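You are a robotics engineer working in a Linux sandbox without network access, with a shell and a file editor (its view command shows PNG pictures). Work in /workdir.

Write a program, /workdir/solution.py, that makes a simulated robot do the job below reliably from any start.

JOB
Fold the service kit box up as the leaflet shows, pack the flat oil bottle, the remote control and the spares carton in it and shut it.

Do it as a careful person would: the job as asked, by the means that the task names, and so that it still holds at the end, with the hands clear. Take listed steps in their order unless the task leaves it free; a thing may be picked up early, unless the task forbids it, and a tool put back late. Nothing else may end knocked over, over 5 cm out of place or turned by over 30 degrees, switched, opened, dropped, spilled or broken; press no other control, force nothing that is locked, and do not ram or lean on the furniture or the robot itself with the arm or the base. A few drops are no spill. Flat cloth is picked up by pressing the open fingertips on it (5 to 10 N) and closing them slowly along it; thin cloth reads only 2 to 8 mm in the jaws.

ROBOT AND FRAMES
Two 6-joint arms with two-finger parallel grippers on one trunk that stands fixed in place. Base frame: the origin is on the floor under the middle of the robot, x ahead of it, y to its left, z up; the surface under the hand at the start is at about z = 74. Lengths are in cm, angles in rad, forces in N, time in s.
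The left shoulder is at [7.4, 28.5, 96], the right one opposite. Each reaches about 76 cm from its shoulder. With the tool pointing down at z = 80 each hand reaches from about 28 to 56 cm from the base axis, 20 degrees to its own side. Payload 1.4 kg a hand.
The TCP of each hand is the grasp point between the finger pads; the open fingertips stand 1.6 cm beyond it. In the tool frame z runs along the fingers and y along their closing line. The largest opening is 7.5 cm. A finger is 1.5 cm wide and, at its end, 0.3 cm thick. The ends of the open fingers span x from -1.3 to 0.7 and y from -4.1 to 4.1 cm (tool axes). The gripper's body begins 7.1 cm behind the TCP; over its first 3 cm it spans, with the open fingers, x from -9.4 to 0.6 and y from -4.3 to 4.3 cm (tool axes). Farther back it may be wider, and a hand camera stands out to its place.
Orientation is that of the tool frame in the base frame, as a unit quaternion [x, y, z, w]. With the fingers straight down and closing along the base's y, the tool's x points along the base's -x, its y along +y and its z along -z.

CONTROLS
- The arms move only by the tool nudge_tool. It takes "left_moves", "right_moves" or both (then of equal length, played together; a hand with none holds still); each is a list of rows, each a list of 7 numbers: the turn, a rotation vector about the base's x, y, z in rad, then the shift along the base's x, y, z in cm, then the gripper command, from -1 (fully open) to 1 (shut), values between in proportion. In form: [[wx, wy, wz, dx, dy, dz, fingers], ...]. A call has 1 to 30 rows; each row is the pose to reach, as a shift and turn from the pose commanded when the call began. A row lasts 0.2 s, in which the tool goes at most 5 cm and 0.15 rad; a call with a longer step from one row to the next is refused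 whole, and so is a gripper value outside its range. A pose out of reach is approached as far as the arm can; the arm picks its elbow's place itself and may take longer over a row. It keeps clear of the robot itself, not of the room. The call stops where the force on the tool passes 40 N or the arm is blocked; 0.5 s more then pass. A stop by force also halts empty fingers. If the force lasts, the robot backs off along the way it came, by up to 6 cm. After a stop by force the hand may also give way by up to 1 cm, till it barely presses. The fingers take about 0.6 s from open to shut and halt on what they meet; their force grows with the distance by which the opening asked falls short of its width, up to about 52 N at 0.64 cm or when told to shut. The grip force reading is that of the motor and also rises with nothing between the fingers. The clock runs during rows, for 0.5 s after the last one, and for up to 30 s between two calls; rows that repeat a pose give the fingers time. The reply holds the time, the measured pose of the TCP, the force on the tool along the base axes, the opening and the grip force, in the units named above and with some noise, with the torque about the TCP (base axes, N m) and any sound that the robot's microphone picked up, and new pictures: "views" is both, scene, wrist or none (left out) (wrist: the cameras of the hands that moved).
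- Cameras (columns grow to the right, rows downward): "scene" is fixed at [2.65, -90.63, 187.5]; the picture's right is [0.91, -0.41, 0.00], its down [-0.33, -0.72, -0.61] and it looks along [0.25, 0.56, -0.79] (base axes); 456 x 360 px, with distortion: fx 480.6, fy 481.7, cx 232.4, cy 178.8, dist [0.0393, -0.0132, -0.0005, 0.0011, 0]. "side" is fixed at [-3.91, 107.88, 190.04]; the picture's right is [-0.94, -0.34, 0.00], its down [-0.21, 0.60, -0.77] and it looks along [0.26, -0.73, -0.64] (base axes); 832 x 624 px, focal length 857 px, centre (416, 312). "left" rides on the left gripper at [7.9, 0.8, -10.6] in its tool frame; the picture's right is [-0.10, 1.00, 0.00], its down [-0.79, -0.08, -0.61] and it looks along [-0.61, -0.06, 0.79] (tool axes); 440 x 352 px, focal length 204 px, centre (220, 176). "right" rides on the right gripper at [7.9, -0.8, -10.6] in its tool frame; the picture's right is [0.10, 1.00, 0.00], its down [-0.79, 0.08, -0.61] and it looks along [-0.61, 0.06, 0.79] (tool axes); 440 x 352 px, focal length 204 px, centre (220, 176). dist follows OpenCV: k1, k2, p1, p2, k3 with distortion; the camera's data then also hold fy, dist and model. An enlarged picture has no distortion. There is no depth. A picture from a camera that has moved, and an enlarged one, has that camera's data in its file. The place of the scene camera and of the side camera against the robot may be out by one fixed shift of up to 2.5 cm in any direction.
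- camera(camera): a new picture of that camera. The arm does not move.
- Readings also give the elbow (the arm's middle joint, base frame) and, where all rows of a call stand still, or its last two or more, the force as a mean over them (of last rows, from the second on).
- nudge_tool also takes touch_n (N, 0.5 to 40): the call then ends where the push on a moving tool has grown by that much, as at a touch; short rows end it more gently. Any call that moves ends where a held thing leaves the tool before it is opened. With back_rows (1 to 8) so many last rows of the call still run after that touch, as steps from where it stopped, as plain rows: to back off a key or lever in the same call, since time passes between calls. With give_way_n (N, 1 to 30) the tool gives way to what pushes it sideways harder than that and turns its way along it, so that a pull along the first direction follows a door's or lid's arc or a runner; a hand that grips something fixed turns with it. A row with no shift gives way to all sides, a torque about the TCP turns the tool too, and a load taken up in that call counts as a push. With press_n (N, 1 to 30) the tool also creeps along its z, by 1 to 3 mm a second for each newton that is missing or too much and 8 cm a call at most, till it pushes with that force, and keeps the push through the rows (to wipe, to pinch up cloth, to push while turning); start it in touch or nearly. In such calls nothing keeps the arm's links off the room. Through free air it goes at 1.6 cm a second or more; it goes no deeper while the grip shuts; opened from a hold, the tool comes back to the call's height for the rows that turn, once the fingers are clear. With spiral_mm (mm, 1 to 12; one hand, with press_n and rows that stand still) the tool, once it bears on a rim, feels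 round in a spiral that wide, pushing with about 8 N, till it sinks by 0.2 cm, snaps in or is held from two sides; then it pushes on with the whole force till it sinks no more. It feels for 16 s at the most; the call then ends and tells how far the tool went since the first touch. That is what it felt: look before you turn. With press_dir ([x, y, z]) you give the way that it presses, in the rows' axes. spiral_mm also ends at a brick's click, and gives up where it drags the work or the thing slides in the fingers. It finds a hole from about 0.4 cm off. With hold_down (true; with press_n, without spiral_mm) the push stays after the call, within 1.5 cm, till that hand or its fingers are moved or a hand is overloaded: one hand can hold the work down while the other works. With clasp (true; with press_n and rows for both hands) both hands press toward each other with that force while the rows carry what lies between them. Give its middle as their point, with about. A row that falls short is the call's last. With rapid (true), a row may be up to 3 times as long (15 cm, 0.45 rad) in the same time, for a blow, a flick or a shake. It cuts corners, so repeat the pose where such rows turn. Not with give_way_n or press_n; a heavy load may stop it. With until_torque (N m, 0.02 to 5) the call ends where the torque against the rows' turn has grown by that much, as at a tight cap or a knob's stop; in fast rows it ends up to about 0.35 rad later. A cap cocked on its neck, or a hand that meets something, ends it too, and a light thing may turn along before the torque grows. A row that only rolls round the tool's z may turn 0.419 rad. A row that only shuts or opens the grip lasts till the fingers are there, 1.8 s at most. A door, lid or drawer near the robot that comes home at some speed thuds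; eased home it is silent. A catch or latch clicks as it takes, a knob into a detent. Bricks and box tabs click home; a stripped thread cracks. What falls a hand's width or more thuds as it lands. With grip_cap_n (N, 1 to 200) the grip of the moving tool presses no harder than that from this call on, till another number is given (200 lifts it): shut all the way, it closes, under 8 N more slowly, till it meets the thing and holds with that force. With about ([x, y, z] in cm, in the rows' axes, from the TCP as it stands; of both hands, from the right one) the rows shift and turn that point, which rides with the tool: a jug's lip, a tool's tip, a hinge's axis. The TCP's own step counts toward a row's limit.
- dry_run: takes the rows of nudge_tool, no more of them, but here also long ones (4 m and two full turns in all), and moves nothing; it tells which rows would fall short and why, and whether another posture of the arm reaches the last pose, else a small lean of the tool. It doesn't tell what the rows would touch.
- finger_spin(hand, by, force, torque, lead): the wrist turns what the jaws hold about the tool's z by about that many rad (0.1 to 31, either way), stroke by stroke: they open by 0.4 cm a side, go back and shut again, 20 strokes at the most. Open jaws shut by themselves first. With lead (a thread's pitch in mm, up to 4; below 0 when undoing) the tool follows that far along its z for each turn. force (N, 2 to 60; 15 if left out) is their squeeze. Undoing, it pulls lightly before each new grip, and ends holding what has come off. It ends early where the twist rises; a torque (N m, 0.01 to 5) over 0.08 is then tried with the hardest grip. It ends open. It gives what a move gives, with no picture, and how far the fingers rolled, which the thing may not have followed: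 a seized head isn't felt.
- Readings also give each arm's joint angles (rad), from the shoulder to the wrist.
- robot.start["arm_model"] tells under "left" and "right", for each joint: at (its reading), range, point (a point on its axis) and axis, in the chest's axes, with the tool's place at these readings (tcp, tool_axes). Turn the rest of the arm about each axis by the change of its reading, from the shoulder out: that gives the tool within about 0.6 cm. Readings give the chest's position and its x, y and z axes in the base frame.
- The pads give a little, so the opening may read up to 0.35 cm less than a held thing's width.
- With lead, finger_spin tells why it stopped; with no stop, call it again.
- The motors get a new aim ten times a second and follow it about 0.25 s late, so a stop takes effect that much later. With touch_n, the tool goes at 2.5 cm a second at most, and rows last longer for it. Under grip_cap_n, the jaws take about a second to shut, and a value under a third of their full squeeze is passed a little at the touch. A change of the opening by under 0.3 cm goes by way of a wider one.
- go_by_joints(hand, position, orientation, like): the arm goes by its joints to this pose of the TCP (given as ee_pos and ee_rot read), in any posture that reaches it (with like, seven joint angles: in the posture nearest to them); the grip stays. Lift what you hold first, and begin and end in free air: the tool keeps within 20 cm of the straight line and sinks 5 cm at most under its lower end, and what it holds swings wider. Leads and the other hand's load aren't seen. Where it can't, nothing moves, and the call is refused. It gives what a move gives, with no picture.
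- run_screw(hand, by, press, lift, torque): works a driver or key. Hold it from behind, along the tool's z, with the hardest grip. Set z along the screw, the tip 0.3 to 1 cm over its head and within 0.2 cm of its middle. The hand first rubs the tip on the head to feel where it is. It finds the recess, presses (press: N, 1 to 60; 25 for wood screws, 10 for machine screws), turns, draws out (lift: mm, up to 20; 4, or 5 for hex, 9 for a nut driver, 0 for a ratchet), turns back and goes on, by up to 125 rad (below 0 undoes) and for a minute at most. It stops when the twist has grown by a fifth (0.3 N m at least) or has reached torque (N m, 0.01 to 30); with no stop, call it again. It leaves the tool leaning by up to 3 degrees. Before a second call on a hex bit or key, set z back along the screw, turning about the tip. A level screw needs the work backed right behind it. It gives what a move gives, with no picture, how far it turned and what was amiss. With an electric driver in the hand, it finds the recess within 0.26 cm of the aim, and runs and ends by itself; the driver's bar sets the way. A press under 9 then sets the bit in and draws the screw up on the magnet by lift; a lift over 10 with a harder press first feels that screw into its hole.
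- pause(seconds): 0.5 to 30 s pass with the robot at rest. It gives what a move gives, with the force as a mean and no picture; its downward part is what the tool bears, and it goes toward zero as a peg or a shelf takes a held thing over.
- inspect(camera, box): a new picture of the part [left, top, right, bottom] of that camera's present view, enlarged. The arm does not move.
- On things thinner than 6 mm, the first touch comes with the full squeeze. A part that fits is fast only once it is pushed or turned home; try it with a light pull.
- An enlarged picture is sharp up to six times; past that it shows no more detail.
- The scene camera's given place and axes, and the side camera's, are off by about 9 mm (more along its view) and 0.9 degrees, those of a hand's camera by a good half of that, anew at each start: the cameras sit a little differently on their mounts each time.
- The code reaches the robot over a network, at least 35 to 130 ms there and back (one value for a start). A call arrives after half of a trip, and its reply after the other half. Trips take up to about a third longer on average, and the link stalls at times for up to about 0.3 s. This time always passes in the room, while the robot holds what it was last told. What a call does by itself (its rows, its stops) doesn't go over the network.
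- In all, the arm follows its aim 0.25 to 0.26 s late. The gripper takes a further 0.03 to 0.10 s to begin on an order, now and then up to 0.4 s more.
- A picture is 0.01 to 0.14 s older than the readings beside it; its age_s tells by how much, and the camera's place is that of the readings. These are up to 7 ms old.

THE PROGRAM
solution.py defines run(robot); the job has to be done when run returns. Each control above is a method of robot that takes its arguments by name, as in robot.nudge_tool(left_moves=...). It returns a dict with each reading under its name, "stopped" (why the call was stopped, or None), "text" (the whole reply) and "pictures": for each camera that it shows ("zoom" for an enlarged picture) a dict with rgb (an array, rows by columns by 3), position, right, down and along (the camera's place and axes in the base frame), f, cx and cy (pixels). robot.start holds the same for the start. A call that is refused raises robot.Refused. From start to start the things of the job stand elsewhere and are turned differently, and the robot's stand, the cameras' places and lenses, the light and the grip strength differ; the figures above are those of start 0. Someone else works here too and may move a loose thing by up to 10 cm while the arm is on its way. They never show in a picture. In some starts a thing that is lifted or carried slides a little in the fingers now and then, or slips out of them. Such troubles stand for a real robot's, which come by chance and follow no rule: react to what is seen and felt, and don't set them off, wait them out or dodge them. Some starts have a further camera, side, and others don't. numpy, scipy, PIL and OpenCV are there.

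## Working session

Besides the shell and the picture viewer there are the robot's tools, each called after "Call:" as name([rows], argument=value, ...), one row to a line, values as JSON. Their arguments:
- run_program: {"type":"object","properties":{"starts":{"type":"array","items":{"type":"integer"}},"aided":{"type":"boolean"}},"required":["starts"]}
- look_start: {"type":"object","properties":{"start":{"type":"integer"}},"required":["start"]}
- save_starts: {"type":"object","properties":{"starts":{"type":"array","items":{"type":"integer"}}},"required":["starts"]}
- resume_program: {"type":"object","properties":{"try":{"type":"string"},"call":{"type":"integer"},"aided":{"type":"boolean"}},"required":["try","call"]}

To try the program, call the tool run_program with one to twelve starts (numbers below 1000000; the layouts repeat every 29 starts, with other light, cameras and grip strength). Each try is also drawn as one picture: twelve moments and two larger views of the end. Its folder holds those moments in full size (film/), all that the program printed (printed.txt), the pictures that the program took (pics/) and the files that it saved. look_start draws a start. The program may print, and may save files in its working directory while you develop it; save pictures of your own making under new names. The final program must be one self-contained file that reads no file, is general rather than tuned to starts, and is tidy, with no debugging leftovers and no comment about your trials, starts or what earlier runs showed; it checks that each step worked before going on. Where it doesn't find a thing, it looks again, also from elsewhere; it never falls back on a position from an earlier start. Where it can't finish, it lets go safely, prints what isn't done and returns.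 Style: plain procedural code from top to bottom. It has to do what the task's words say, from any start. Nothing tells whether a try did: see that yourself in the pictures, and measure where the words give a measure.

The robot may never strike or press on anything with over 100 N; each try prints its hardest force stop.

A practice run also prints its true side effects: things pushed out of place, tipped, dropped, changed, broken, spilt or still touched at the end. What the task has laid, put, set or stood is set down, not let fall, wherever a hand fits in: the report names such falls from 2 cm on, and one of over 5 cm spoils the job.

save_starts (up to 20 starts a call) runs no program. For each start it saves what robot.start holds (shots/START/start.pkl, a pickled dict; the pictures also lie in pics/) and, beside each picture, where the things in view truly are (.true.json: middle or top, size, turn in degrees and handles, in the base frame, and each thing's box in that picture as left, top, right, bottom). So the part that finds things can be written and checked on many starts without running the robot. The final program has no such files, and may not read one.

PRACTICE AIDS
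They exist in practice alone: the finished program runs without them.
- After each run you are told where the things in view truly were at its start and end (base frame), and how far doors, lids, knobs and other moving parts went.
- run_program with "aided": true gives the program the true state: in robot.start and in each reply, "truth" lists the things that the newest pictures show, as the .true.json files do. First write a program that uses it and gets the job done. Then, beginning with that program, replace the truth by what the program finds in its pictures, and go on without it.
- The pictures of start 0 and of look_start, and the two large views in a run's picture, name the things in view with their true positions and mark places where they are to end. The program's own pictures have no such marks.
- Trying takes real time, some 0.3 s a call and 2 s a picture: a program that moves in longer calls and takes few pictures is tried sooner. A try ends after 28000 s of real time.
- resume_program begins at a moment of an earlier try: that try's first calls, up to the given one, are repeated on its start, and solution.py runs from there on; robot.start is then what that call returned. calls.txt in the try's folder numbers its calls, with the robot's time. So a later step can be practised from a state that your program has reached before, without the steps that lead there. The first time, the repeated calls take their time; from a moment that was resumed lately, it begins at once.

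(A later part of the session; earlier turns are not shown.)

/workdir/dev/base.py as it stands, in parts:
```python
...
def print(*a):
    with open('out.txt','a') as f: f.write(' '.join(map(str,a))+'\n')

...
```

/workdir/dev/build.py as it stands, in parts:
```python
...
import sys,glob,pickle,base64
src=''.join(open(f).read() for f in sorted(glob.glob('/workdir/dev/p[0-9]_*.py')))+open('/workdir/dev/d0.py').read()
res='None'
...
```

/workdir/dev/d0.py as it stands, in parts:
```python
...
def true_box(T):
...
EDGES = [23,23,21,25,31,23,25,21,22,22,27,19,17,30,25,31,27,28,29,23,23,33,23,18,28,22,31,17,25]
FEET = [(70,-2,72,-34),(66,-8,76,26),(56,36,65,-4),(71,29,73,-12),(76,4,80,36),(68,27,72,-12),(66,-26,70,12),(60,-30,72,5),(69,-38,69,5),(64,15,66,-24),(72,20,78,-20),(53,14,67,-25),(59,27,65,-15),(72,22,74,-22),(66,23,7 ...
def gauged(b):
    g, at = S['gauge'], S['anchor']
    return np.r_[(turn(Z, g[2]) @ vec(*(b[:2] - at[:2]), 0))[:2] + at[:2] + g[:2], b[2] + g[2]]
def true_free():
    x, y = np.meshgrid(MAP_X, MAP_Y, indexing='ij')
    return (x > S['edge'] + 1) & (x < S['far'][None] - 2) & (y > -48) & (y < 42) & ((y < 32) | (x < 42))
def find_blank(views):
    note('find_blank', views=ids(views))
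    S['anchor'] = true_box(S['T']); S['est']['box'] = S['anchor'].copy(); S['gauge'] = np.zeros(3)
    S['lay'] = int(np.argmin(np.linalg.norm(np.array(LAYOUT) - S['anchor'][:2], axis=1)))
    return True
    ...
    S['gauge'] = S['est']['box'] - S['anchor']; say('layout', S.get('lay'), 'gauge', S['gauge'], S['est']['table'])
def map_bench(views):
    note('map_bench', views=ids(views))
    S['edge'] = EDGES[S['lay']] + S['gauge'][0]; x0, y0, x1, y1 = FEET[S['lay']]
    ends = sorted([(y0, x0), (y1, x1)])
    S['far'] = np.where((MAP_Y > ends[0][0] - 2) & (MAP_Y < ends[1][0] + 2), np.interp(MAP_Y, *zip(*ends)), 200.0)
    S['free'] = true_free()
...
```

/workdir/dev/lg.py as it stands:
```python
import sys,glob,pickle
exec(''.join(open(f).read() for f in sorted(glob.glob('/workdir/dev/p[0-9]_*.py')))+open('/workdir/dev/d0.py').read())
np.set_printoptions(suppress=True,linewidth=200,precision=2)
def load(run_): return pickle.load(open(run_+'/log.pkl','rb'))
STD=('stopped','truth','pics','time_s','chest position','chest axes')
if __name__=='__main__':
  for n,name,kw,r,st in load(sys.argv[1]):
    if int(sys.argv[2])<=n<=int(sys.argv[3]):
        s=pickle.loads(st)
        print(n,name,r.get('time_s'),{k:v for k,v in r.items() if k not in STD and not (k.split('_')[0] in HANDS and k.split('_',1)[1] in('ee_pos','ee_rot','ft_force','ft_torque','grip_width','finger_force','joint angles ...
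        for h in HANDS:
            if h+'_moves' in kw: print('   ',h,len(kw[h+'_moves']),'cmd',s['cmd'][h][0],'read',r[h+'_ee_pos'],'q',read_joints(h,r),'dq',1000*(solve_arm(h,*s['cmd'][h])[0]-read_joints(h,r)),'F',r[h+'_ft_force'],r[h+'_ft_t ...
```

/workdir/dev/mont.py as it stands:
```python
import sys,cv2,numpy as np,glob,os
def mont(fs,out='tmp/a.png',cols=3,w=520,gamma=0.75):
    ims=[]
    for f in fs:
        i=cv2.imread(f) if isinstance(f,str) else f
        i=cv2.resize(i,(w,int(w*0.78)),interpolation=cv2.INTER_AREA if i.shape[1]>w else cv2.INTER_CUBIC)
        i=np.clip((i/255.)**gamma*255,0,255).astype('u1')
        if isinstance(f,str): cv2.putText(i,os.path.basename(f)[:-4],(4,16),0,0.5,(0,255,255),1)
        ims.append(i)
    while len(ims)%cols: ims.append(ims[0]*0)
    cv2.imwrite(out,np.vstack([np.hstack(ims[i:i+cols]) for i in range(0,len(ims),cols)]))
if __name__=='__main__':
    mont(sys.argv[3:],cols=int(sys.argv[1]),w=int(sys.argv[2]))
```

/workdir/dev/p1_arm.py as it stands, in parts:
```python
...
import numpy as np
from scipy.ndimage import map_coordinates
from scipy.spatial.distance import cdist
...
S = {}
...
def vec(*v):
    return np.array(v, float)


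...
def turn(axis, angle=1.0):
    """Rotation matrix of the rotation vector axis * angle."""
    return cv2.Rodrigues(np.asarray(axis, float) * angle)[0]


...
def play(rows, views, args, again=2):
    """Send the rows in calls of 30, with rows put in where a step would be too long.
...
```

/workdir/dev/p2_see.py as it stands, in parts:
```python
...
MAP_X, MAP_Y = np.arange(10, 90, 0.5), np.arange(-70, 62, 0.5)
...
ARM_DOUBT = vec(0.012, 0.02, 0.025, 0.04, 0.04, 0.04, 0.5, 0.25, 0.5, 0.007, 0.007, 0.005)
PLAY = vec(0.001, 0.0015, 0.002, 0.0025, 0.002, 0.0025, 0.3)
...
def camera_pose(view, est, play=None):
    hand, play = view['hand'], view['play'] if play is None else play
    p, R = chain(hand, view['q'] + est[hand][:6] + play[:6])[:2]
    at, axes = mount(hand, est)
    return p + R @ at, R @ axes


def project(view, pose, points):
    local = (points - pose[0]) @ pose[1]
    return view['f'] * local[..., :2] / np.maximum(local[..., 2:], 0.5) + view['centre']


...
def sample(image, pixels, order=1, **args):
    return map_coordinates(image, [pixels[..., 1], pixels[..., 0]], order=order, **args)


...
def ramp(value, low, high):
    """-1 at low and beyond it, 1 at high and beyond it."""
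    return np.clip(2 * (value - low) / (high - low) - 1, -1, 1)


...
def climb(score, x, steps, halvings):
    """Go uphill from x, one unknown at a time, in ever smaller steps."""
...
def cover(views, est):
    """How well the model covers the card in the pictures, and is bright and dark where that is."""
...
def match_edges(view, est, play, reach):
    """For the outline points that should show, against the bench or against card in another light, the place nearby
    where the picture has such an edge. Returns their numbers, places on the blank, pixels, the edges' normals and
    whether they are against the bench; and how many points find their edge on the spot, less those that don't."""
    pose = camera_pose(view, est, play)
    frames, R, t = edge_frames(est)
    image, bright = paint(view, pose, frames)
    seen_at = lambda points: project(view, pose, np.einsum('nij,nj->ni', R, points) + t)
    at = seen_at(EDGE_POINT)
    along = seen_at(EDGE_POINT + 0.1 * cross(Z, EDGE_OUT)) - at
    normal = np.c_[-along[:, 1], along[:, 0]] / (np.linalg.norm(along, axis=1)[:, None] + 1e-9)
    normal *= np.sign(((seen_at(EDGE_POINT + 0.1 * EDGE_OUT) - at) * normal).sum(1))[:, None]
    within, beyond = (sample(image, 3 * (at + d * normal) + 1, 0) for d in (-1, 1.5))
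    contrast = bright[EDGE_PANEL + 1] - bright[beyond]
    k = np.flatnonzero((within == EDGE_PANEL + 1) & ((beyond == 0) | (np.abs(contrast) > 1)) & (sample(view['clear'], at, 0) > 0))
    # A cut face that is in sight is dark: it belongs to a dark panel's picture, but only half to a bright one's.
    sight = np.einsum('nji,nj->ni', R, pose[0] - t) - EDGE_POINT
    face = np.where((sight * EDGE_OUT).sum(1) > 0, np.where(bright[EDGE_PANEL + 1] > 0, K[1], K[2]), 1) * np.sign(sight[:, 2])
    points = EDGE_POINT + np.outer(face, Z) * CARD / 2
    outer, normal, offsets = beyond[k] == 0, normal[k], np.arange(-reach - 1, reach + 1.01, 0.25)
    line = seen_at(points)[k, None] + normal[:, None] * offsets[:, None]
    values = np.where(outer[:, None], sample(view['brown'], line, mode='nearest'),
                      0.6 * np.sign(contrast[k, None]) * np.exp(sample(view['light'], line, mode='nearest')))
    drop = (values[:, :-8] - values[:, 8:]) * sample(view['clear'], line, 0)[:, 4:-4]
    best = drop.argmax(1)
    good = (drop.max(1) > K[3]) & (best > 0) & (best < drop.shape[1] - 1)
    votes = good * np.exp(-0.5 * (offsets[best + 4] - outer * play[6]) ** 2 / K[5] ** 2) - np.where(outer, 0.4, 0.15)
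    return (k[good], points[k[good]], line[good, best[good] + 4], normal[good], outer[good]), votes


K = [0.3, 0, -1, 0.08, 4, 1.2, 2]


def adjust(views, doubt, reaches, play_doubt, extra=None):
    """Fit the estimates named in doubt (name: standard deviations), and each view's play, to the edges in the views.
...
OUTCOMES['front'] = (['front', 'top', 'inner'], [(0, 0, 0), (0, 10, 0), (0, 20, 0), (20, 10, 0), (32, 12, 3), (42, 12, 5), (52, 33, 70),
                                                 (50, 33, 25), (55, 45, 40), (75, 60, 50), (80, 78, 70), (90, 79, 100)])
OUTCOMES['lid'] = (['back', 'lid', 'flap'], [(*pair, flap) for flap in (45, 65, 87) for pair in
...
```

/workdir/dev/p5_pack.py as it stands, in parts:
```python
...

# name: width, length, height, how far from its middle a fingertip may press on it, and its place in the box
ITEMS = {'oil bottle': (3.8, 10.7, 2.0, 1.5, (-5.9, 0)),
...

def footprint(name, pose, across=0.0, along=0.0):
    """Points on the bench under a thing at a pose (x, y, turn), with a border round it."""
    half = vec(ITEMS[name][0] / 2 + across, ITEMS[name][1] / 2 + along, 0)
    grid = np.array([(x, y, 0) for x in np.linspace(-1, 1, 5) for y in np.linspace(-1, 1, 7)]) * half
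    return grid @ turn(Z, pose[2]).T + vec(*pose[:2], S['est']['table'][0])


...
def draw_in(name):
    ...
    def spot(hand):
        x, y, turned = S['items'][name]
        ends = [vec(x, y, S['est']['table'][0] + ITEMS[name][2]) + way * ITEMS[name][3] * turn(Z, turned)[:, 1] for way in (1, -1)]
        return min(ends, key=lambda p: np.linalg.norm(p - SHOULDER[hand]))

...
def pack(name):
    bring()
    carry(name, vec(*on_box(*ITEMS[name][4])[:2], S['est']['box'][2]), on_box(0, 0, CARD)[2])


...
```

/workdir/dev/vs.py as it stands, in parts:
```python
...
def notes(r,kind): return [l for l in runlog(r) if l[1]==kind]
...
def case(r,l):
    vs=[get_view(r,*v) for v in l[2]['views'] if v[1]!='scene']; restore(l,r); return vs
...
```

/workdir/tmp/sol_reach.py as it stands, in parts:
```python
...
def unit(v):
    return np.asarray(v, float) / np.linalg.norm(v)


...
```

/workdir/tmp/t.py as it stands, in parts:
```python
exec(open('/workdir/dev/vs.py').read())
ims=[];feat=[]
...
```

View /workdir/tmp/a.png

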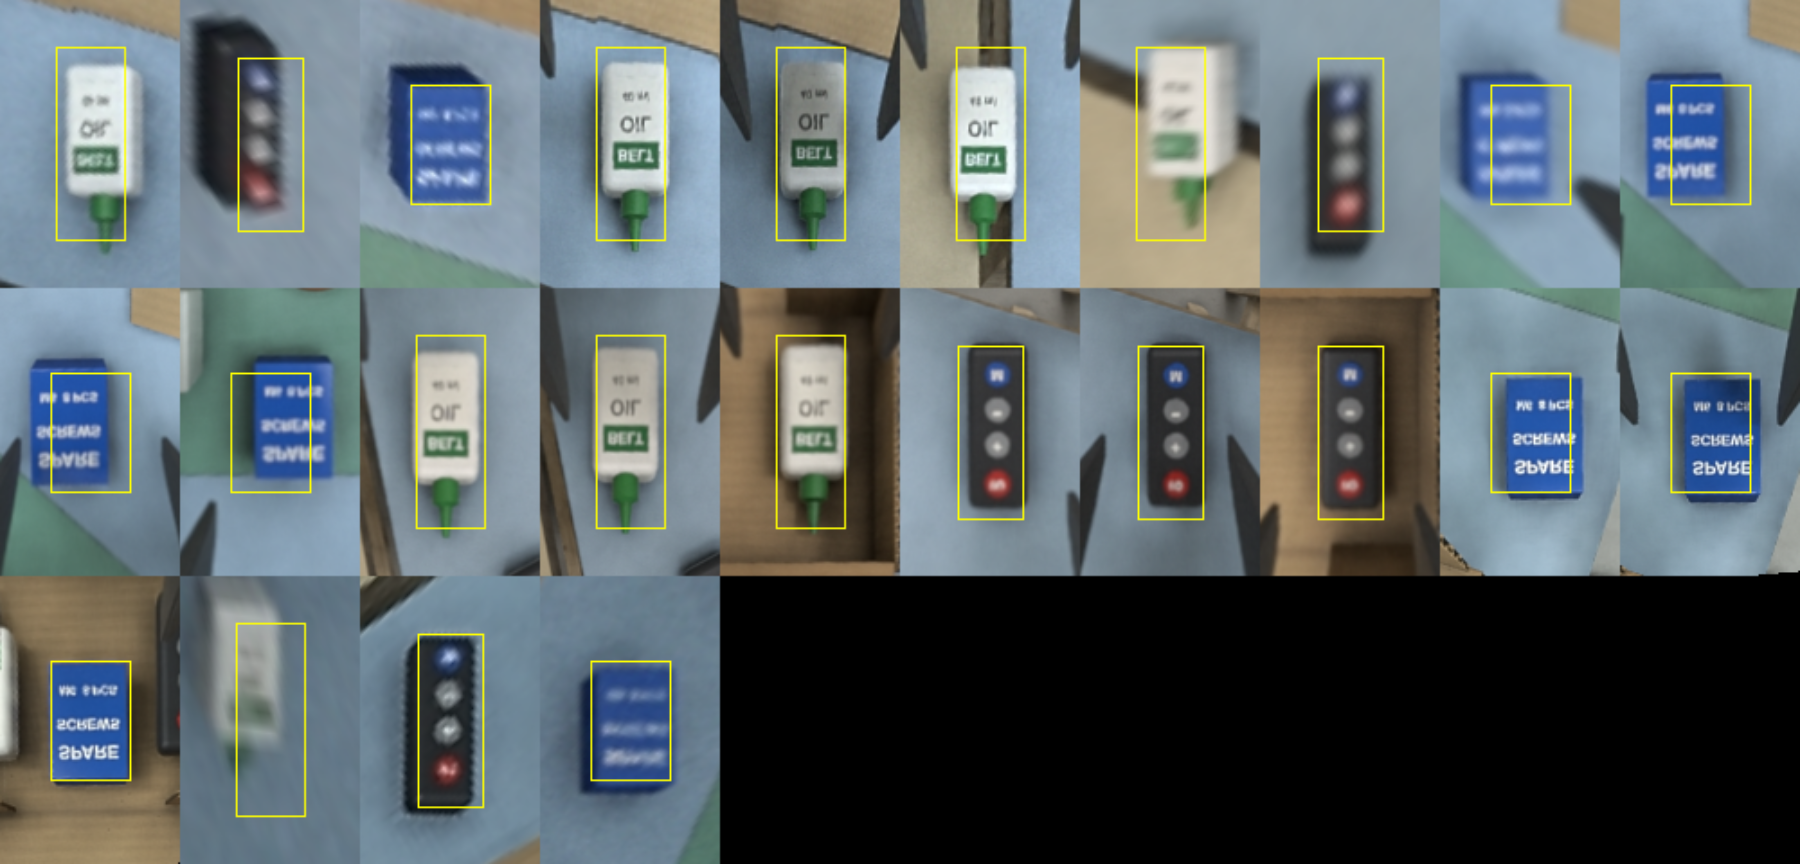

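```bash
cd /workdir; python3 - <<'E'
s=open('dev/p2_see.py').read()
s=s.replace("K = [0.3, 0, -1, 0.08, 4, 1.2, 2]\n\n\n","")
s=s.replace("K[0]","0.3").replace("K[1], K[2]","0, -1").replace("K[3]","0.08").replace("K[4]","4").replace("-0.5 * (offsets[best + 4] - outer * play[6]) ** 2 / K[5] ** 2","-0.35 * (offsets[best + 4] - outer * play[6]) ** 2").replace("K[6]","2")
s=s.replace("(55, 45, 40), (75, 60, 50), (80, 78, 70), (90, 79, 100)]","(55, 45, 40), (75, 60, 50), (90, 79, 100)]")
s+='''

def from_above(view, image, height=0.0):
    """A picture laid out over the map of the bench, at a height above it; 0 where nothing is seen."""
    cells = np.stack(np.meshgrid(MAP_X, MAP_Y, S['est']['table'] + height, indexing='ij'), -1)[:, :, 0]
    return sample(np.float32(image * view['clear']), project(view, camera_pose(view, S['est']), cells))


def peak(values):
    i, j = np.unravel_index(values.argmax(), values.shape)
    return vec(MAP_X[i], MAP_Y[j])


def find_blank(views):
    """The flat blank's place: the largest patch of card, turned the way in which the outline fits it best."""
    card = sum(from_above(view, ramp(view['warm'], 0.22, 0.36)) for view in views)
    middle, start, found = peak(cv2.GaussianBlur(card, (0, 0), 14)), S['est'], []
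    place = lambda x: {**start, 'box': np.r_[x[:2] - 6 * turn(Z, x[2])[:2, 1], x[2]]}
    for half in (0, np.pi):
        score = lambda x: cover(views, place(x))
        x = max((np.r_[middle, half + a] for a in np.arange(-1.5, 1.6, 0.25)), key=score)
        S['est'] = place(climb(score, x, vec(4, 4, 0.12), 2)[1])
        agree = adjust([dict(view) for view in views], {'box': vec(2, 2, 0.05), 'left': ARM_DOUBT, 'right': ARM_DOUBT},
                       (20, 15, 11, 8, 5, 3, 2), PLAY)
        found.append((agree.mean(), S['est']))
    agree, est = max(found, key=lambda f: f[0])
    S['_fb'] = [f[0] for f in found]
    S['est'] = est if agree > 0.4 else start
    return agree > 0.4


def first_along_x(cells):
    """For each y of the map the least x whose cell is set."""
    return np.where(cells.any(0), MAP_X[cells.argmax(0)], 200.0)


def map_bench(views):
    """The bench's front edge as a line, how far the leaflet stands at each y, and where the bench is bare."""
    def share(test):
        return sum(from_above(v, test(v['warm'], v['green'], v['light'])) for v in views) / np.maximum(seen, 0.5)

    seen = sum(from_above(view, 1) for view in views)
    blue = share(lambda warm, green, light: (np.abs(warm + 0.25) < 0.13) & (np.abs(green - 0.02) < 0.08) & (light > -0.7))
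    green = share(lambda warm, green, light: (np.abs(warm + 0.15) < 0.15) & (np.abs(green - 0.19) < 0.1) & (light > -0.9))
    brown = share(lambda warm, green, light: (np.abs(warm - 0.35) < 0.2) & (np.abs(green - 0.05) < 0.08) & (light > -0.5))
    white = share(lambda warm, green, light: (np.abs(warm - 0.02) < 0.12) & (np.abs(green) < 0.08) & (light > -0.3))
    front = first_along_x(cv2.erode(np.uint8(blue + green > 0.45), None, iterations=2) > 0) - 1
    lines = [(x, slope) for x in np.arange(12, 45, 0.5) for slope in np.arange(-0.4, 0.41, 0.01)]
    S['edge'] = max(lines, key=lambda line: np.exp(-(front - line[0] - line[1] * MAP_Y)[np.abs(MAP_Y) < 45] ** 2).sum())
    bench = MAP_X[:, None] > rim(MAP_Y) + 1
    leaflet = (white > 0.55) & (cv2.blur(white, (25, 25), anchor=(12, 0)) > 0.45) & (MAP_X[:, None] > rim(MAP_Y) + 15)
    far = first_along_x(leaflet)
    far[green[np.minimum(np.searchsorted(MAP_X, far), len(MAP_X)) - 6, np.arange(len(far))] > 0.5] = 200
    S['far'] = minimum_filter(median_filter(far, 13), 13)
    S['free'] = bench & (blue + green + brown > 0.6) & (MAP_X[:, None] < S['far'] - 2)
    S['_maps'] = blue, green, brown, white


def rim(y):
    """Where the bench begins."""
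    return S['edge'][0] + S['edge'][1] * y


# name: width, length, height, the length of its plain body, how far from that body's middle a patch is greener
# (or less green) than the opposite spot, and its place in the box
ITEMS = {'oil bottle': (3.8, 10.7, 2.0, 7.5, 1.6, (-5.9, 0)),
         'remote control': (3.6, 9.6, 1.7, 9.6, 3.1, (5.9, 0)),
         'spares carton': (4.4, 6.6, 2.0, 6.6, 0, (0, 3))}


def colour_of(name, view):
    """1 where a picture has the colour of a thing (white, black or blue), and -1 where it hasn't."""
    warm, green, light = view['warm'], view['green'], view['light']
    tests = {'oil bottle': [ramp(np.abs(warm - 0.02), 0.21, 0.11), ramp(light, -0.75, -0.4), ramp(green, 0.16, 0.08)],
             'remote control': [ramp(light, -0.25, -0.65), ramp(warm, 0.35, 0.15), ramp(warm, -0.6, -0.35)],
             'spares carton': [ramp(warm, -0.33, -0.6)]}
    return np.min(tests[name], 0) * view['clear']


def find_item(name, views, near=None):
    """A thing's pose (x, y, turn) from the view that shows it best, or None."""
    width, length, height, body, mark, _ = ITEMS[name]
    grid = np.stack(np.meshgrid(*[np.arange(-7.5, 7.6, 0.25)] * 2, [0], indexing='ij'), -1)[:, :, 0]

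    def stencil(points):
        """Weights that sum to 0.5 over the body and to -0.5 over a band round it."""
        out = (np.abs(points[..., :2]) - (width / 2, body / 2)).max(-1)
        weights = np.tanh(-out / 0.6) * (out < 1.8)
        return weights / 2 / np.where(weights > 0, weights[weights > 0].sum(), -weights[weights < 0].sum())

    def at(view, image, pose, points, z):
        return sample(image, project(view, camera_pose(view, S['est']), points @ turn(Z, pose[2]).T + vec(*pose[:2], S['est']['table'][0] + z)))

    allowed = (MAP_X[:, None] > rim(MAP_Y) - 1) & (MAP_X[:, None] < S['far'] + 3)
    if near is not None:
        allowed &= np.hypot(MAP_X[:, None] - near[0], MAP_Y - near[1]) < 14
    turns, weights, best = np.arange(0, np.pi, np.pi / 12), stencil(grid), (0.3, None)
    for view in views:
        colour = colour_of(name, view)
        flat = from_above(view, colour, height / 2)
        fits = np.array([cv2.filter2D(flat, -1, stencil(grid[::2, ::2] @ turn(Z, a))) for a in turns]) * allowed
        for _ in range(3):
            x, y = peak(fits.max(0))
            if fits.max() < 0.25:
                break
            fit, pose = climb(lambda pose: (weights * at(view, colour, pose, grid, height / 2)).sum(),
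                              vec(x, y, turns[fits.max((1, 2)).argmax()]), vec(0.4, 0.4, 0.1), 3)
            ends = [at(view, view['green'], pose, grid[28:33, 28:33] + way * mark * Y, height).mean() for way in (1, -1)]
            pose[:2] += np.sign(ends[0] - ends[1]) * (length - body) / 2 * turn(Z, pose[2])[:2, 1]
            fit *= np.interp(abs(ends[0] - ends[1]), (0.02, 0.07), (0.4, 1)) if mark else 1
            S['_c'].append((round(fit, 2), round(abs(ends[0] - ends[1]), 2), pose))
            best = max(best, (fit, pose), key=lambda f: f[0])
            fits *= np.hypot(MAP_X[:, None] - x, MAP_Y - y) > 5
    return best[1]
'''
open('dev/p2_see.py','w').write(s)
p=open('dev/p1_arm.py').read().replace("from scipy.ndimage import map_coordinates","from scipy.ndimage import map_coordinates, median_filter, minimum_filter")
open('dev/p1_arm.py','w').write(p)
p=open('dev/p5_pack.py').read()
a=p.index("# name: width, length"); b=p.index("def footprint")
p=p[:a]+p[b:]
p=p.replace("way * ITEMS[name][3] * turn","way * (ITEMS[name][3] - ITEMS[name][1] / 2 - 0.7) * turn").replace("ITEMS[name][4]","ITEMS[name][5]")
open('dev/p5_pack.py','w').write(p)
d=open('dev/d0.py').read()
d=d.replace("def find_blank(views):","_find_blank, _map_bench, _find_item = find_blank, map_bench, find_item\ndef find_blank(views):")
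open('dev/d0.py','w').write(d)
E
cat > dev/ev_find.py <<'E'
exec(open('/workdir/dev/vs.py').read())
import time
ims=[]
for r in sys.argv[1:]:
    l=notes(r,'find_blank')[0]; vs=case(r,l); t=time.time(); ok=_find_blank(vs); tb=true_box(S['T']); d=S['est']['box']-tb; d[2]=(d[2]+np.pi)%(2*np.pi)-np.pi
    print(r,ok,np.array(S['_fb']),d,'%.1fs'%(time.time()-t),end=' ')
    l=notes(r,'map_bench')[0]; vs=case(r,l); _map_bench(vs); print('edge',np.array(S['edge']),EDGES[S['lay']],'far',S['far'].min(),FEET[S['lay']])
    rgb=np.median([np.dstack([np.where(from_above(v,1)>.9,from_above(v,v['rgb'][...,k]),np.nan) for k in(2,1,0)]) for v in vs],0) if 0 else np.nanmedian([np.dstack([np.where(from_above(v,1)>.9,from_above(v,v['rgb'][...,k]),np.nan) for k in(2,1,0)]) for v in vs],0)
    rgb=np.nan_to_num(rgb); rgb[~S['free']]*=(0.6,0.6,1.0); im=cv2.resize(rgb.astype('u1'),None,fx=2,fy=2)
    P=lambda x,y:np.int32(np.c_[(np.array(y)-MAP_Y[0])*4,(np.array(x)-MAP_X[0])*4])
    cv2.polylines(im,[P(rim(MAP_Y),MAP_Y),P(S['far'],MAP_Y)],False,(0,255,255))
    for name in ITEMS:
        S['_c']=[]; f=_find_item(name,vs); x=S['T'].get(name)
        b=gauged(vec(*x['centre'][:2],np.radians(x['yaw']))) if x else np.zeros(3)
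        good=[c[:2] for c in S['_c'] if np.linalg.norm(c[2][:2]-b[:2])<4]; bad=sorted([c[:2] for c in S['_c'] if np.linalg.norm(c[2][:2]-b[:2])>=4])[-1:]
        if f is not None: d=f-b; d[2]=(d[2]+np.pi/2)%np.pi-np.pi/2; q=footprint(name,f)[[0,6,34,28]]; cv2.polylines(im,[P(q[:,0],q[:,1])],True,(0,255,0))
        print('    ',name[:6],None if f is None else d,np.array(good).tolist(),'false',np.array(bad).tolist())
    cv2.putText(im,r,(4,14),0,.5,(255,255,255)); ims.append(im)
while len(ims)%3: ims.append(ims[0]*0)
cv2.imwrite('/workdir/tmp/a.png',np.vstack([np.hstack(ims[i:i+3]) for i in range(0,len(ims),3)]))
E
OMP_NUM_THREADS=1 python3 -W ignore dev/ev_find.py 059_start{4,9,11,13,19,21,22,24}
```

```text
059_start4 True [0.95 0.45] [0.58 0.3  0.01] 1.6s edge [34.5  0. ] 31 far 78.5 (76, 4, 80, 36)
     oil bo [-0.53 -0.43 -0.03] [[0.65, 0.1599999964237213], [0.58, 0.05999999865889549], [0.8, 0.17000000178813934]] false [[0.53, 0.09000000357627869]]
     remote [-1.15  1.26  0.13] [[0.47, 0.03999999910593033], [0.35, 0.019999999552965164]] false [[0.35, 0.09000000357627869]]
     spares [-0.04  0.09  0.02] [[0.77, 0.0], [0.8, 0.0]] false [[0.34, 0.0]]
059_start9 True [0.93 0.42] [1.26 0.11 0.  ] 1.6s edge [19.   -0.05] 22 far 63.5 (64, 15, 66, -24)
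     oil bo [-0.06 -0.17 -0.02] [[0.79, 0.18000000715255737], [0.7, 0.33000001311302185]] false [[0.27, 0.009999999776482582]]
     remote [-0.23 -0.23 -0.01] [[0.68, 0.18000000715255737], [0.63, 0.17000000178813934], [0.66, 0.1899999976158142], [0.46, 0.07999999821186066]] false [[0.44, 0.05999999865889549]]
     spares [ 0.17  0.46 -0.05] [[0.65, 0.0], [0.78, 0.0], [0.7, 0.0]] false [[0.34, 0.0]]
059_start11 True [0.93 0.47] [0.51 0.23 0.01] 1.6s edge [18.5   0.01] 19 far 41.0 (53, 14, 67, -25)
     oil bo [-0.67  0.24 -0.14] [[0.76, 0.07999999821186066], [0.77, 0.1899999976158142]] false [[0.64, 0.09000000357627869]]
     remote [-0.72  0.38  0.01] [[0.66, 0.1599999964237213], [0.6, 0.12999999523162842], [0.66, 0.1599999964237213]] false [[0.49, 0.17000000178813934]]
     spares [-0.93 -1.22  0.04] [[0.71, 0.0], [0.71, 0.0], [0.7, 0.0]] false [[0.34, 0.0]]
059_start13 True [0.94 0.42] [0.01 0.11 0.  ] 1.6s edge [29.   -0.01] 30 far 70.0 (72, 22, 74, -22)
     oil bo [-0.37 -0.13  0.01] [[0.85, 0.11999999731779099], [0.82, 0.15000000596046448]] false [[0.55, 0.07999999821186066]]
     remote [-0.91  1.71 -0.01] [[0.62, 0.14000000059604645], [0.36, 0.10999999940395355], [0.63, 0.15000000596046448]] false [[0.6, 0.10000000149011612]]
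     spares [-2.1  -1.99 -0.01] [[0.88, 0.0], [0.58, 0.0], [0.88, 0.0], [0.75, 0.0]] false [[0.34, 0.0]]
059_start19 True [0.43 0.93] [0.57 0.36 0.  ] 1.5s edge [24.5  0. ] 23 far 64.5 (63, -30, 72, 8)
     oil bo [-0.82 -0.64  0.11] [[0.81, 0.1599999964237213]] false [[0.63, 0.07999999821186066]]
     remote [-1.52  2.56  0.03] [[0.61, 0.1599999964237213], [0.82, 0.07000000029802322], [0.66, 0.1599999964237213]] false [[0.54, 0.07999999821186066]]
     spares [-0.23 -0.67 -1.55] [[0.75, 0.0], [0.79, 0.0], [0.77, 0.0]] false [[0.34, 0.0]]
059_start21 True [0.94 0.43] [0.07 0.54 0.  ] 1.8s edge [34.    0.01] 33 far 57.0 (71, 17, 79, -22)
     oil bo [ 0.27 -0.27 -0.06] [[0.78, 0.17000000178813934], [0.79, 0.2199999988079071]] false [[0.25, 0.0]]
     remote [-0.54  0.14 -0.01] [[0.7, 0.11999999731779099], [0.68, 0.05999999865889549], [0.67, 0.14000000059604645], [0.32, 0.03999999910593033]] false [[0.44, 0.12999999523162842]]
     spares [-0.33  0.18  0.03] [[0.73, 0.0], [0.69, 0.0], [0.79, 0.0], [0.38, 0.0], [0.78, 0.0]] false [[0.34, 0.0]]
059_start22 True [0.45 0.93] [ 0.5   0.47 -0.01] 1.5s edge [24.    0.01] 23 far 65.0 (63, 21, 69, -12)
     oil bo [-0.96  1.26 -0.11] [[0.66, 0.05999999865889549], [0.67, 0.05999999865889549]] false [[0.25, 0.009999999776482582]]
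     remote [-0.31 -0.07  0.03] [[0.66, 0.1899999976158142], [0.5, 0.10999999940395355], [0.66, 0.25]] false [[0.46, 0.07000000029802322]]
     spares [-0.01  0.32  0.05] [[0.73, 0.0], [0.68, 0.0]] false [[0.35, 0.0]]
059_start24 True [0.94 0.36] [1.62 0.09 0.01] 1.7s edge [30.5  -0.02] 28 far 71.5 (70, -22, 78, 15)
     oil bo [-1.09 -0.15 -0.03] [[0.76, 0.2199999988079071], [0.79, 0.20000000298023224]] false [[0.54, 0.07999999821186066]]
     remote [-1.37 -0.34 -0.01] [[0.68, 0.1899999976158142], [0.45, 0.03999999910593033], [0.68, 0.2199999988079071]] false [[0.66, 0.09000000357627869]]
     spares [-0.49  0.4   0.  ] [[0.63, 0.0], [0.76, 0.0], [0.75, 0.0], [0.76, 0.0]] false [[0.55, 0.0]]
```

View /workdir/tmp/a.png

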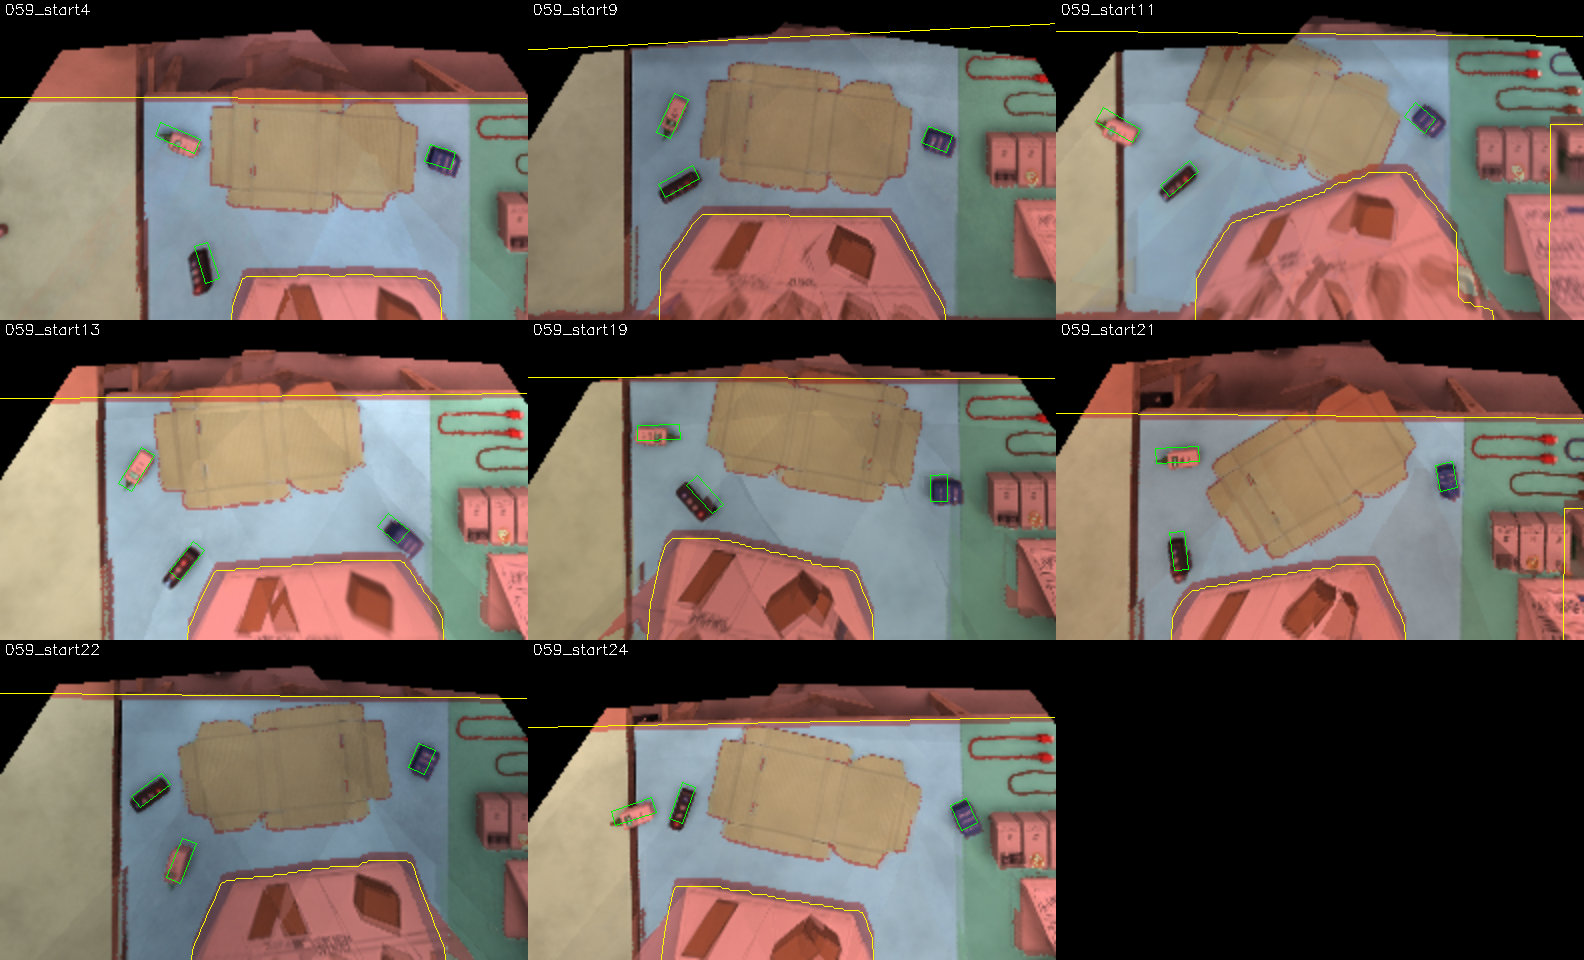

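```bash
cd /workdir; python3 - <<'E'
s=open('dev/p2_see.py').read()
a=s.index("    lines = [(x, slope)"); b=s.index("    far = first_along_x(leaflet)")
s=s[:a]+'''    front = front[(np.abs(MAP_Y) < 45) & (front < front.min() + 6)]
    S['edge'] = np.percentile(front, 35)
    leaflet = (white > 0.55) & (cv2.blur(white, (25, 25), anchor=(12, 0)) > 0.45) & (MAP_X[:, None] > S['edge'] + 15)
'''+s[b:]
s=s.replace("S['far'] = minimum_filter(median_filter(far, 13), 13)","S['far'] = minimum_filter(median_filter(np.where(np.abs(MAP_Y) < 45, far, 200), 13), 13)")
s=s.replace("S['free'] = bench & (blue + green + brown > 0.6) &","S['free'] = (blue + green + brown > 0.6) & (MAP_X[:, None] > S['edge'] + 1) &")
a=s.index("def rim(y)"); b=s.index("# name: width, length")
s=s[:a]+s[b:]
s=s.replace("The bench's front edge as a line,","Where the bench begins,")
a=s.index("def find_item(")
s=s[:a]+'''def find_item(name, views, near=None):
    """A thing's pose (x, y, turn) from the view that shows it best, or None."""
    width, length, height, body, mark, _ = ITEMS[name]
    grid = np.stack(np.meshgrid(*[np.arange(-8, 8.1, 0.25)] * 2, [0], indexing='ij'), -1)[:, :, 0]

    def stencil(points, slant=np.zeros(3)):
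        """Weights that sum to 0.5 over the body, seen at a slant, and to -0.5 over a band round it."""
        out = np.min([(np.abs(points + share * slant)[..., :2] - (width / 2, body / 2)).max(-1) for share in (-0.5, 0, 0.5)], 0)
        weights = np.tanh(-out / 0.5) * (out < 1.8)
        return weights / 2 / np.where(weights > 0, weights[weights > 0].sum(), -weights[weights < 0].sum())

    def read(image, pose, points, z):
        return sample(image, project(view, camera, points @ turn(Z, pose[2]).T + vec(*pose[:2], S['est']['table'][0] + z)))

    allowed = (MAP_X[:, None] > S['edge']) & (MAP_X[:, None] < S['far'] + 3)
    if near is not None:
        allowed &= np.hypot(MAP_X[:, None] - near[0], MAP_Y - near[1]) < 14
    turns, best = np.arange(0, np.pi, np.pi / 12), (0.3, None)
    for view in views:
        colour, camera = colour_of(name, view), camera_pose(view, S['est'])
        flat = from_above(view, colour, height / 2)
        fits = np.max([cv2.filter2D(flat, -1, stencil(grid[::2, ::2] @ turn(Z, a))) for a in turns], 0) * allowed
        while fits.max() > 0.3:
            x, y = peak(fits)
            fits *= np.hypot(MAP_X[:, None] - x, MAP_Y - y) > 6
            sight = vec(x, y, S['est']['table'][0]) - camera[0]
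            score = lambda pose: (stencil(grid, height * sight @ turn(Z, pose[2]) / sight[2]) * read(colour, pose, grid, height / 2)).sum()
            fit, pose = climb(score, max((vec(x, y, a) for a in turns), key=score), vec(0.4, 0.4, 0.1), 3)
            ends = [read(view['green'], pose, grid[30:35, 30:35] + way * mark * Y, height).mean() for way in (1, -1)]
            fit *= np.interp(abs(ends[0] - ends[1]), (0.02, 0.07), (0.4, 1)) if mark else 1
            fit *= 0.7 - 0.3 * unit(sight)[2]
            pose[:2] += np.sign(ends[0] - ends[1]) * (length - body) / 2 * turn(Z, pose[2])[:2, 1]
            S['_c'].append((fit, ends, pose, view))
            best = max(best, (fit, pose), key=lambda f: f[0])
    return best[1]
'''
open('dev/p2_see.py','w').write(s)
E
cat > dev/ev_item.py <<'E'
exec(open('/workdir/dev/vs.py').read())
import time
ims=[]; t=time.time(); n=0
for r in sys.argv[1:]:
  lm=notes(r,'map_bench')
  if lm: vs=case(r,lm[0]); _map_bench(vs); keep={k:S[k] for k in('edge','far','free')}; print(r,'edge',S['edge'])
  for l in notes(r,'find_item'):
    name,near=l[2]['name'],l[2]['near']
    if not l[2]['views']: continue
    vs=case(r,l)
    if lm: S.update(keep)
    else: S['free']=true_free()
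    S['_c']=[]; f=_find_item(name,vs,near); x=S['T'][name]; b=gauged(vec(*x['centre'][:2],np.radians(x['yaw']))); n+=1
    good=sorted([c for c in S['_c'] if np.linalg.norm(c[2][:2]-b[:2])<5],key=lambda c:-c[0])[:1]; bad=sorted([c for c in S['_c'] if np.linalg.norm(c[2][:2]-b[:2])>=5],key=lambda c:-c[0])[:1]
    if f is not None: d=f-b; d[2]=(d[2]+np.pi/2)%np.pi-np.pi/2
    print('  ',l[0],name[:3],None if f is None else d,*['%.2f %s'%(c[0],np.array(c[1])) for c in good],*['| false %.2f %s %s'%(c[0],np.array(c[1]),c[2][:2].round()) for c in bad if c[0]>.3])
    for c in bad:
        if c[0]>.3:
            v=c[3]; g=np.stack(np.meshgrid(np.arange(-6,6,.1),np.arange(-8,8,.1),[0]),-1)[:,:,0]@turn(Z,c[2][2]).T+vec(*c[2][:2],75); px=project(v,camera_pose(v,S['est']),g)
            im=np.dstack([sample(v['rgb'][...,k],px) for k in(2,1,0)]); cv2.putText(im,'%s %.2f'%(name[:3],c[0]),(2,12),0,.45,(0,255,255)); ims.append(im)
print((time.time()-t)/n)
while len(ims)%10 or not ims: ims.append(np.zeros((160,120,3),'u1'))
cv2.imwrite('/workdir/tmp/a.png',np.vstack([np.hstack(ims[i:i+10]) for i in range(0,len(ims),10)]))
E
OMP_NUM_THREADS=1 python3 -W ignore dev/ev_item.py 059_start{4,9,11,13,19,21,22,24} 057_start7
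```

```text
059_start4 edge 34.0
   17 oil [-0.32 -0.52  0.04] 0.82 [0.17 0.01] | false 0.33 [0.   0.14] [89. 59.]
   17 rem [-0.4   0.66  0.02] 0.63 [-0.08 -0.22] | false 0.38 [0.08 0.15] [64. 53.]
   17 spa [0.06 0.29 0.02] 0.86 [-0.05 -0.05]
   22 oil [-0.28 -0.1   0.  ] 0.79 [0.17 0.  ]
   23 oil [-0.02  0.18  0.04] 0.72 [0.18 0.01]
   36 oil [-0.39 -0.34  0.02] 0.78 [0.18 0.01]
059_start9 edge 19.0
   17 oil [ 0.43 -0.18  0.05] 0.77 [0.02 0.27]
   17 rem [ 0.17 -0.28 -0.01] 0.66 [-0.3  -0.06] | false 0.48 [0.19 0.08] [84. 59.]
   17 spa [ 0.27  0.41 -0.01] 0.84 [-0.06 -0.06]
059_start11 edge 18.5
   17 oil [-0.38  0.01 -0.04] 0.81 [0.19 0.  ] | false 0.54 [0.12 0.03] [52. 62.]
   17 rem [-0.47  0.18 -0.02] 0.64 [-0.26 -0.09] | false 0.52 [0.03 0.13] [48. 57.]
   17 spa [-0.93  1.08  0.01] 0.75 [-0.07 -0.07]
   22 spa [-1.08  0.93 -0.01] 0.74 [-0.04 -0.04]
   23 spa [-0.88  0.73 -0.06] 0.68 [-0.03 -0.03]
   36 spa [-1.25  0.39 -0.  ] 0.74 [-0.06 -0.06]
059_start13 edge 28.5
   17 oil [-0.41 -0.07  0.02] 0.81 [0.   0.12] | false 0.47 [0.02 0.12] [83. 51.]
   17 rem [-0.66  1.41  0.  ] 0.61 [-0.22 -0.05] | false 0.54 [0.2  0.04] [92. 59.]
   17 spa [-0.4   0.56  0.03] 0.80 [-0.05 -0.05]
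059_start19 edge 24.5
   17 oil [-0.44 -0.54 -0.  ] 0.81 [0.22 0.01]
   17 rem [-0.92 -0.69  0.  ] 0.68 [-0.09 -0.27] | false 0.49 [0.2  0.05] [89. 60.]
   17 spa [-0.33  0.78 -0.  ] 0.86 [-0.06 -0.06]
059_start21 edge 33.5
   17 oil [ 0.5  -0.32 -0.01] 0.81 [0.02 0.24]
   17 rem [ 0.61 -0.16  0.  ] 0.65 [-0.07 -0.19] | false 0.35 [0.04 0.09] [64. 59.]
   17 spa [-0.23  0.18  0.06] 0.83 [-0.04 -0.04]
059_start22 edge 24.0
   17 oil [0.06 0.92 0.03] 0.79 [0.01 0.09] | false 0.31 [0.02 0.06] [79. 55.]
   17 rem [-0.16 -0.57  0.02] 0.68 [-0.33 -0.07] | false 0.46 [0.1  0.17] [53. 48.]
   17 spa [0.09 0.47 0.01] 0.81 [-0.06 -0.06]
059_start24 edge 30.0
   17 oil [-0.77 -0.49 -0.01] 0.77 [0.01 0.29] | false 0.31 [0.03 0.07] [84. 53.]
   17 rem [-0.82 -0.49 -0.01] 0.66 [-0.06 -0.27] | false 0.53 [0.19 0.09] [56. 44.]
   17 spa [-0.44  0.45 -0.01] 0.82 [-0.04 -0.04]Traceback (most recent call last):
  File "/workdir/dev/ev_item.py", line 6, in <module>
    if lm: vs=case(r,lm[0]); _map_bench(vs); keep={k:S[k] for k in('edge','far','free')}; print(r,'edge',S['edge'])
                             ~~~~~~~~~~^^^^
  File "<string>", line 645, in map_bench
cv2.error: OpenCV(4.12.0) :-1: error: (-5:Bad argument) in function 'erode'
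> Overload resolution failed:
>  - src is not a numpy array, neither a scalar
>  - Expected Ptr<cv::UMat> for argument 'src'
```

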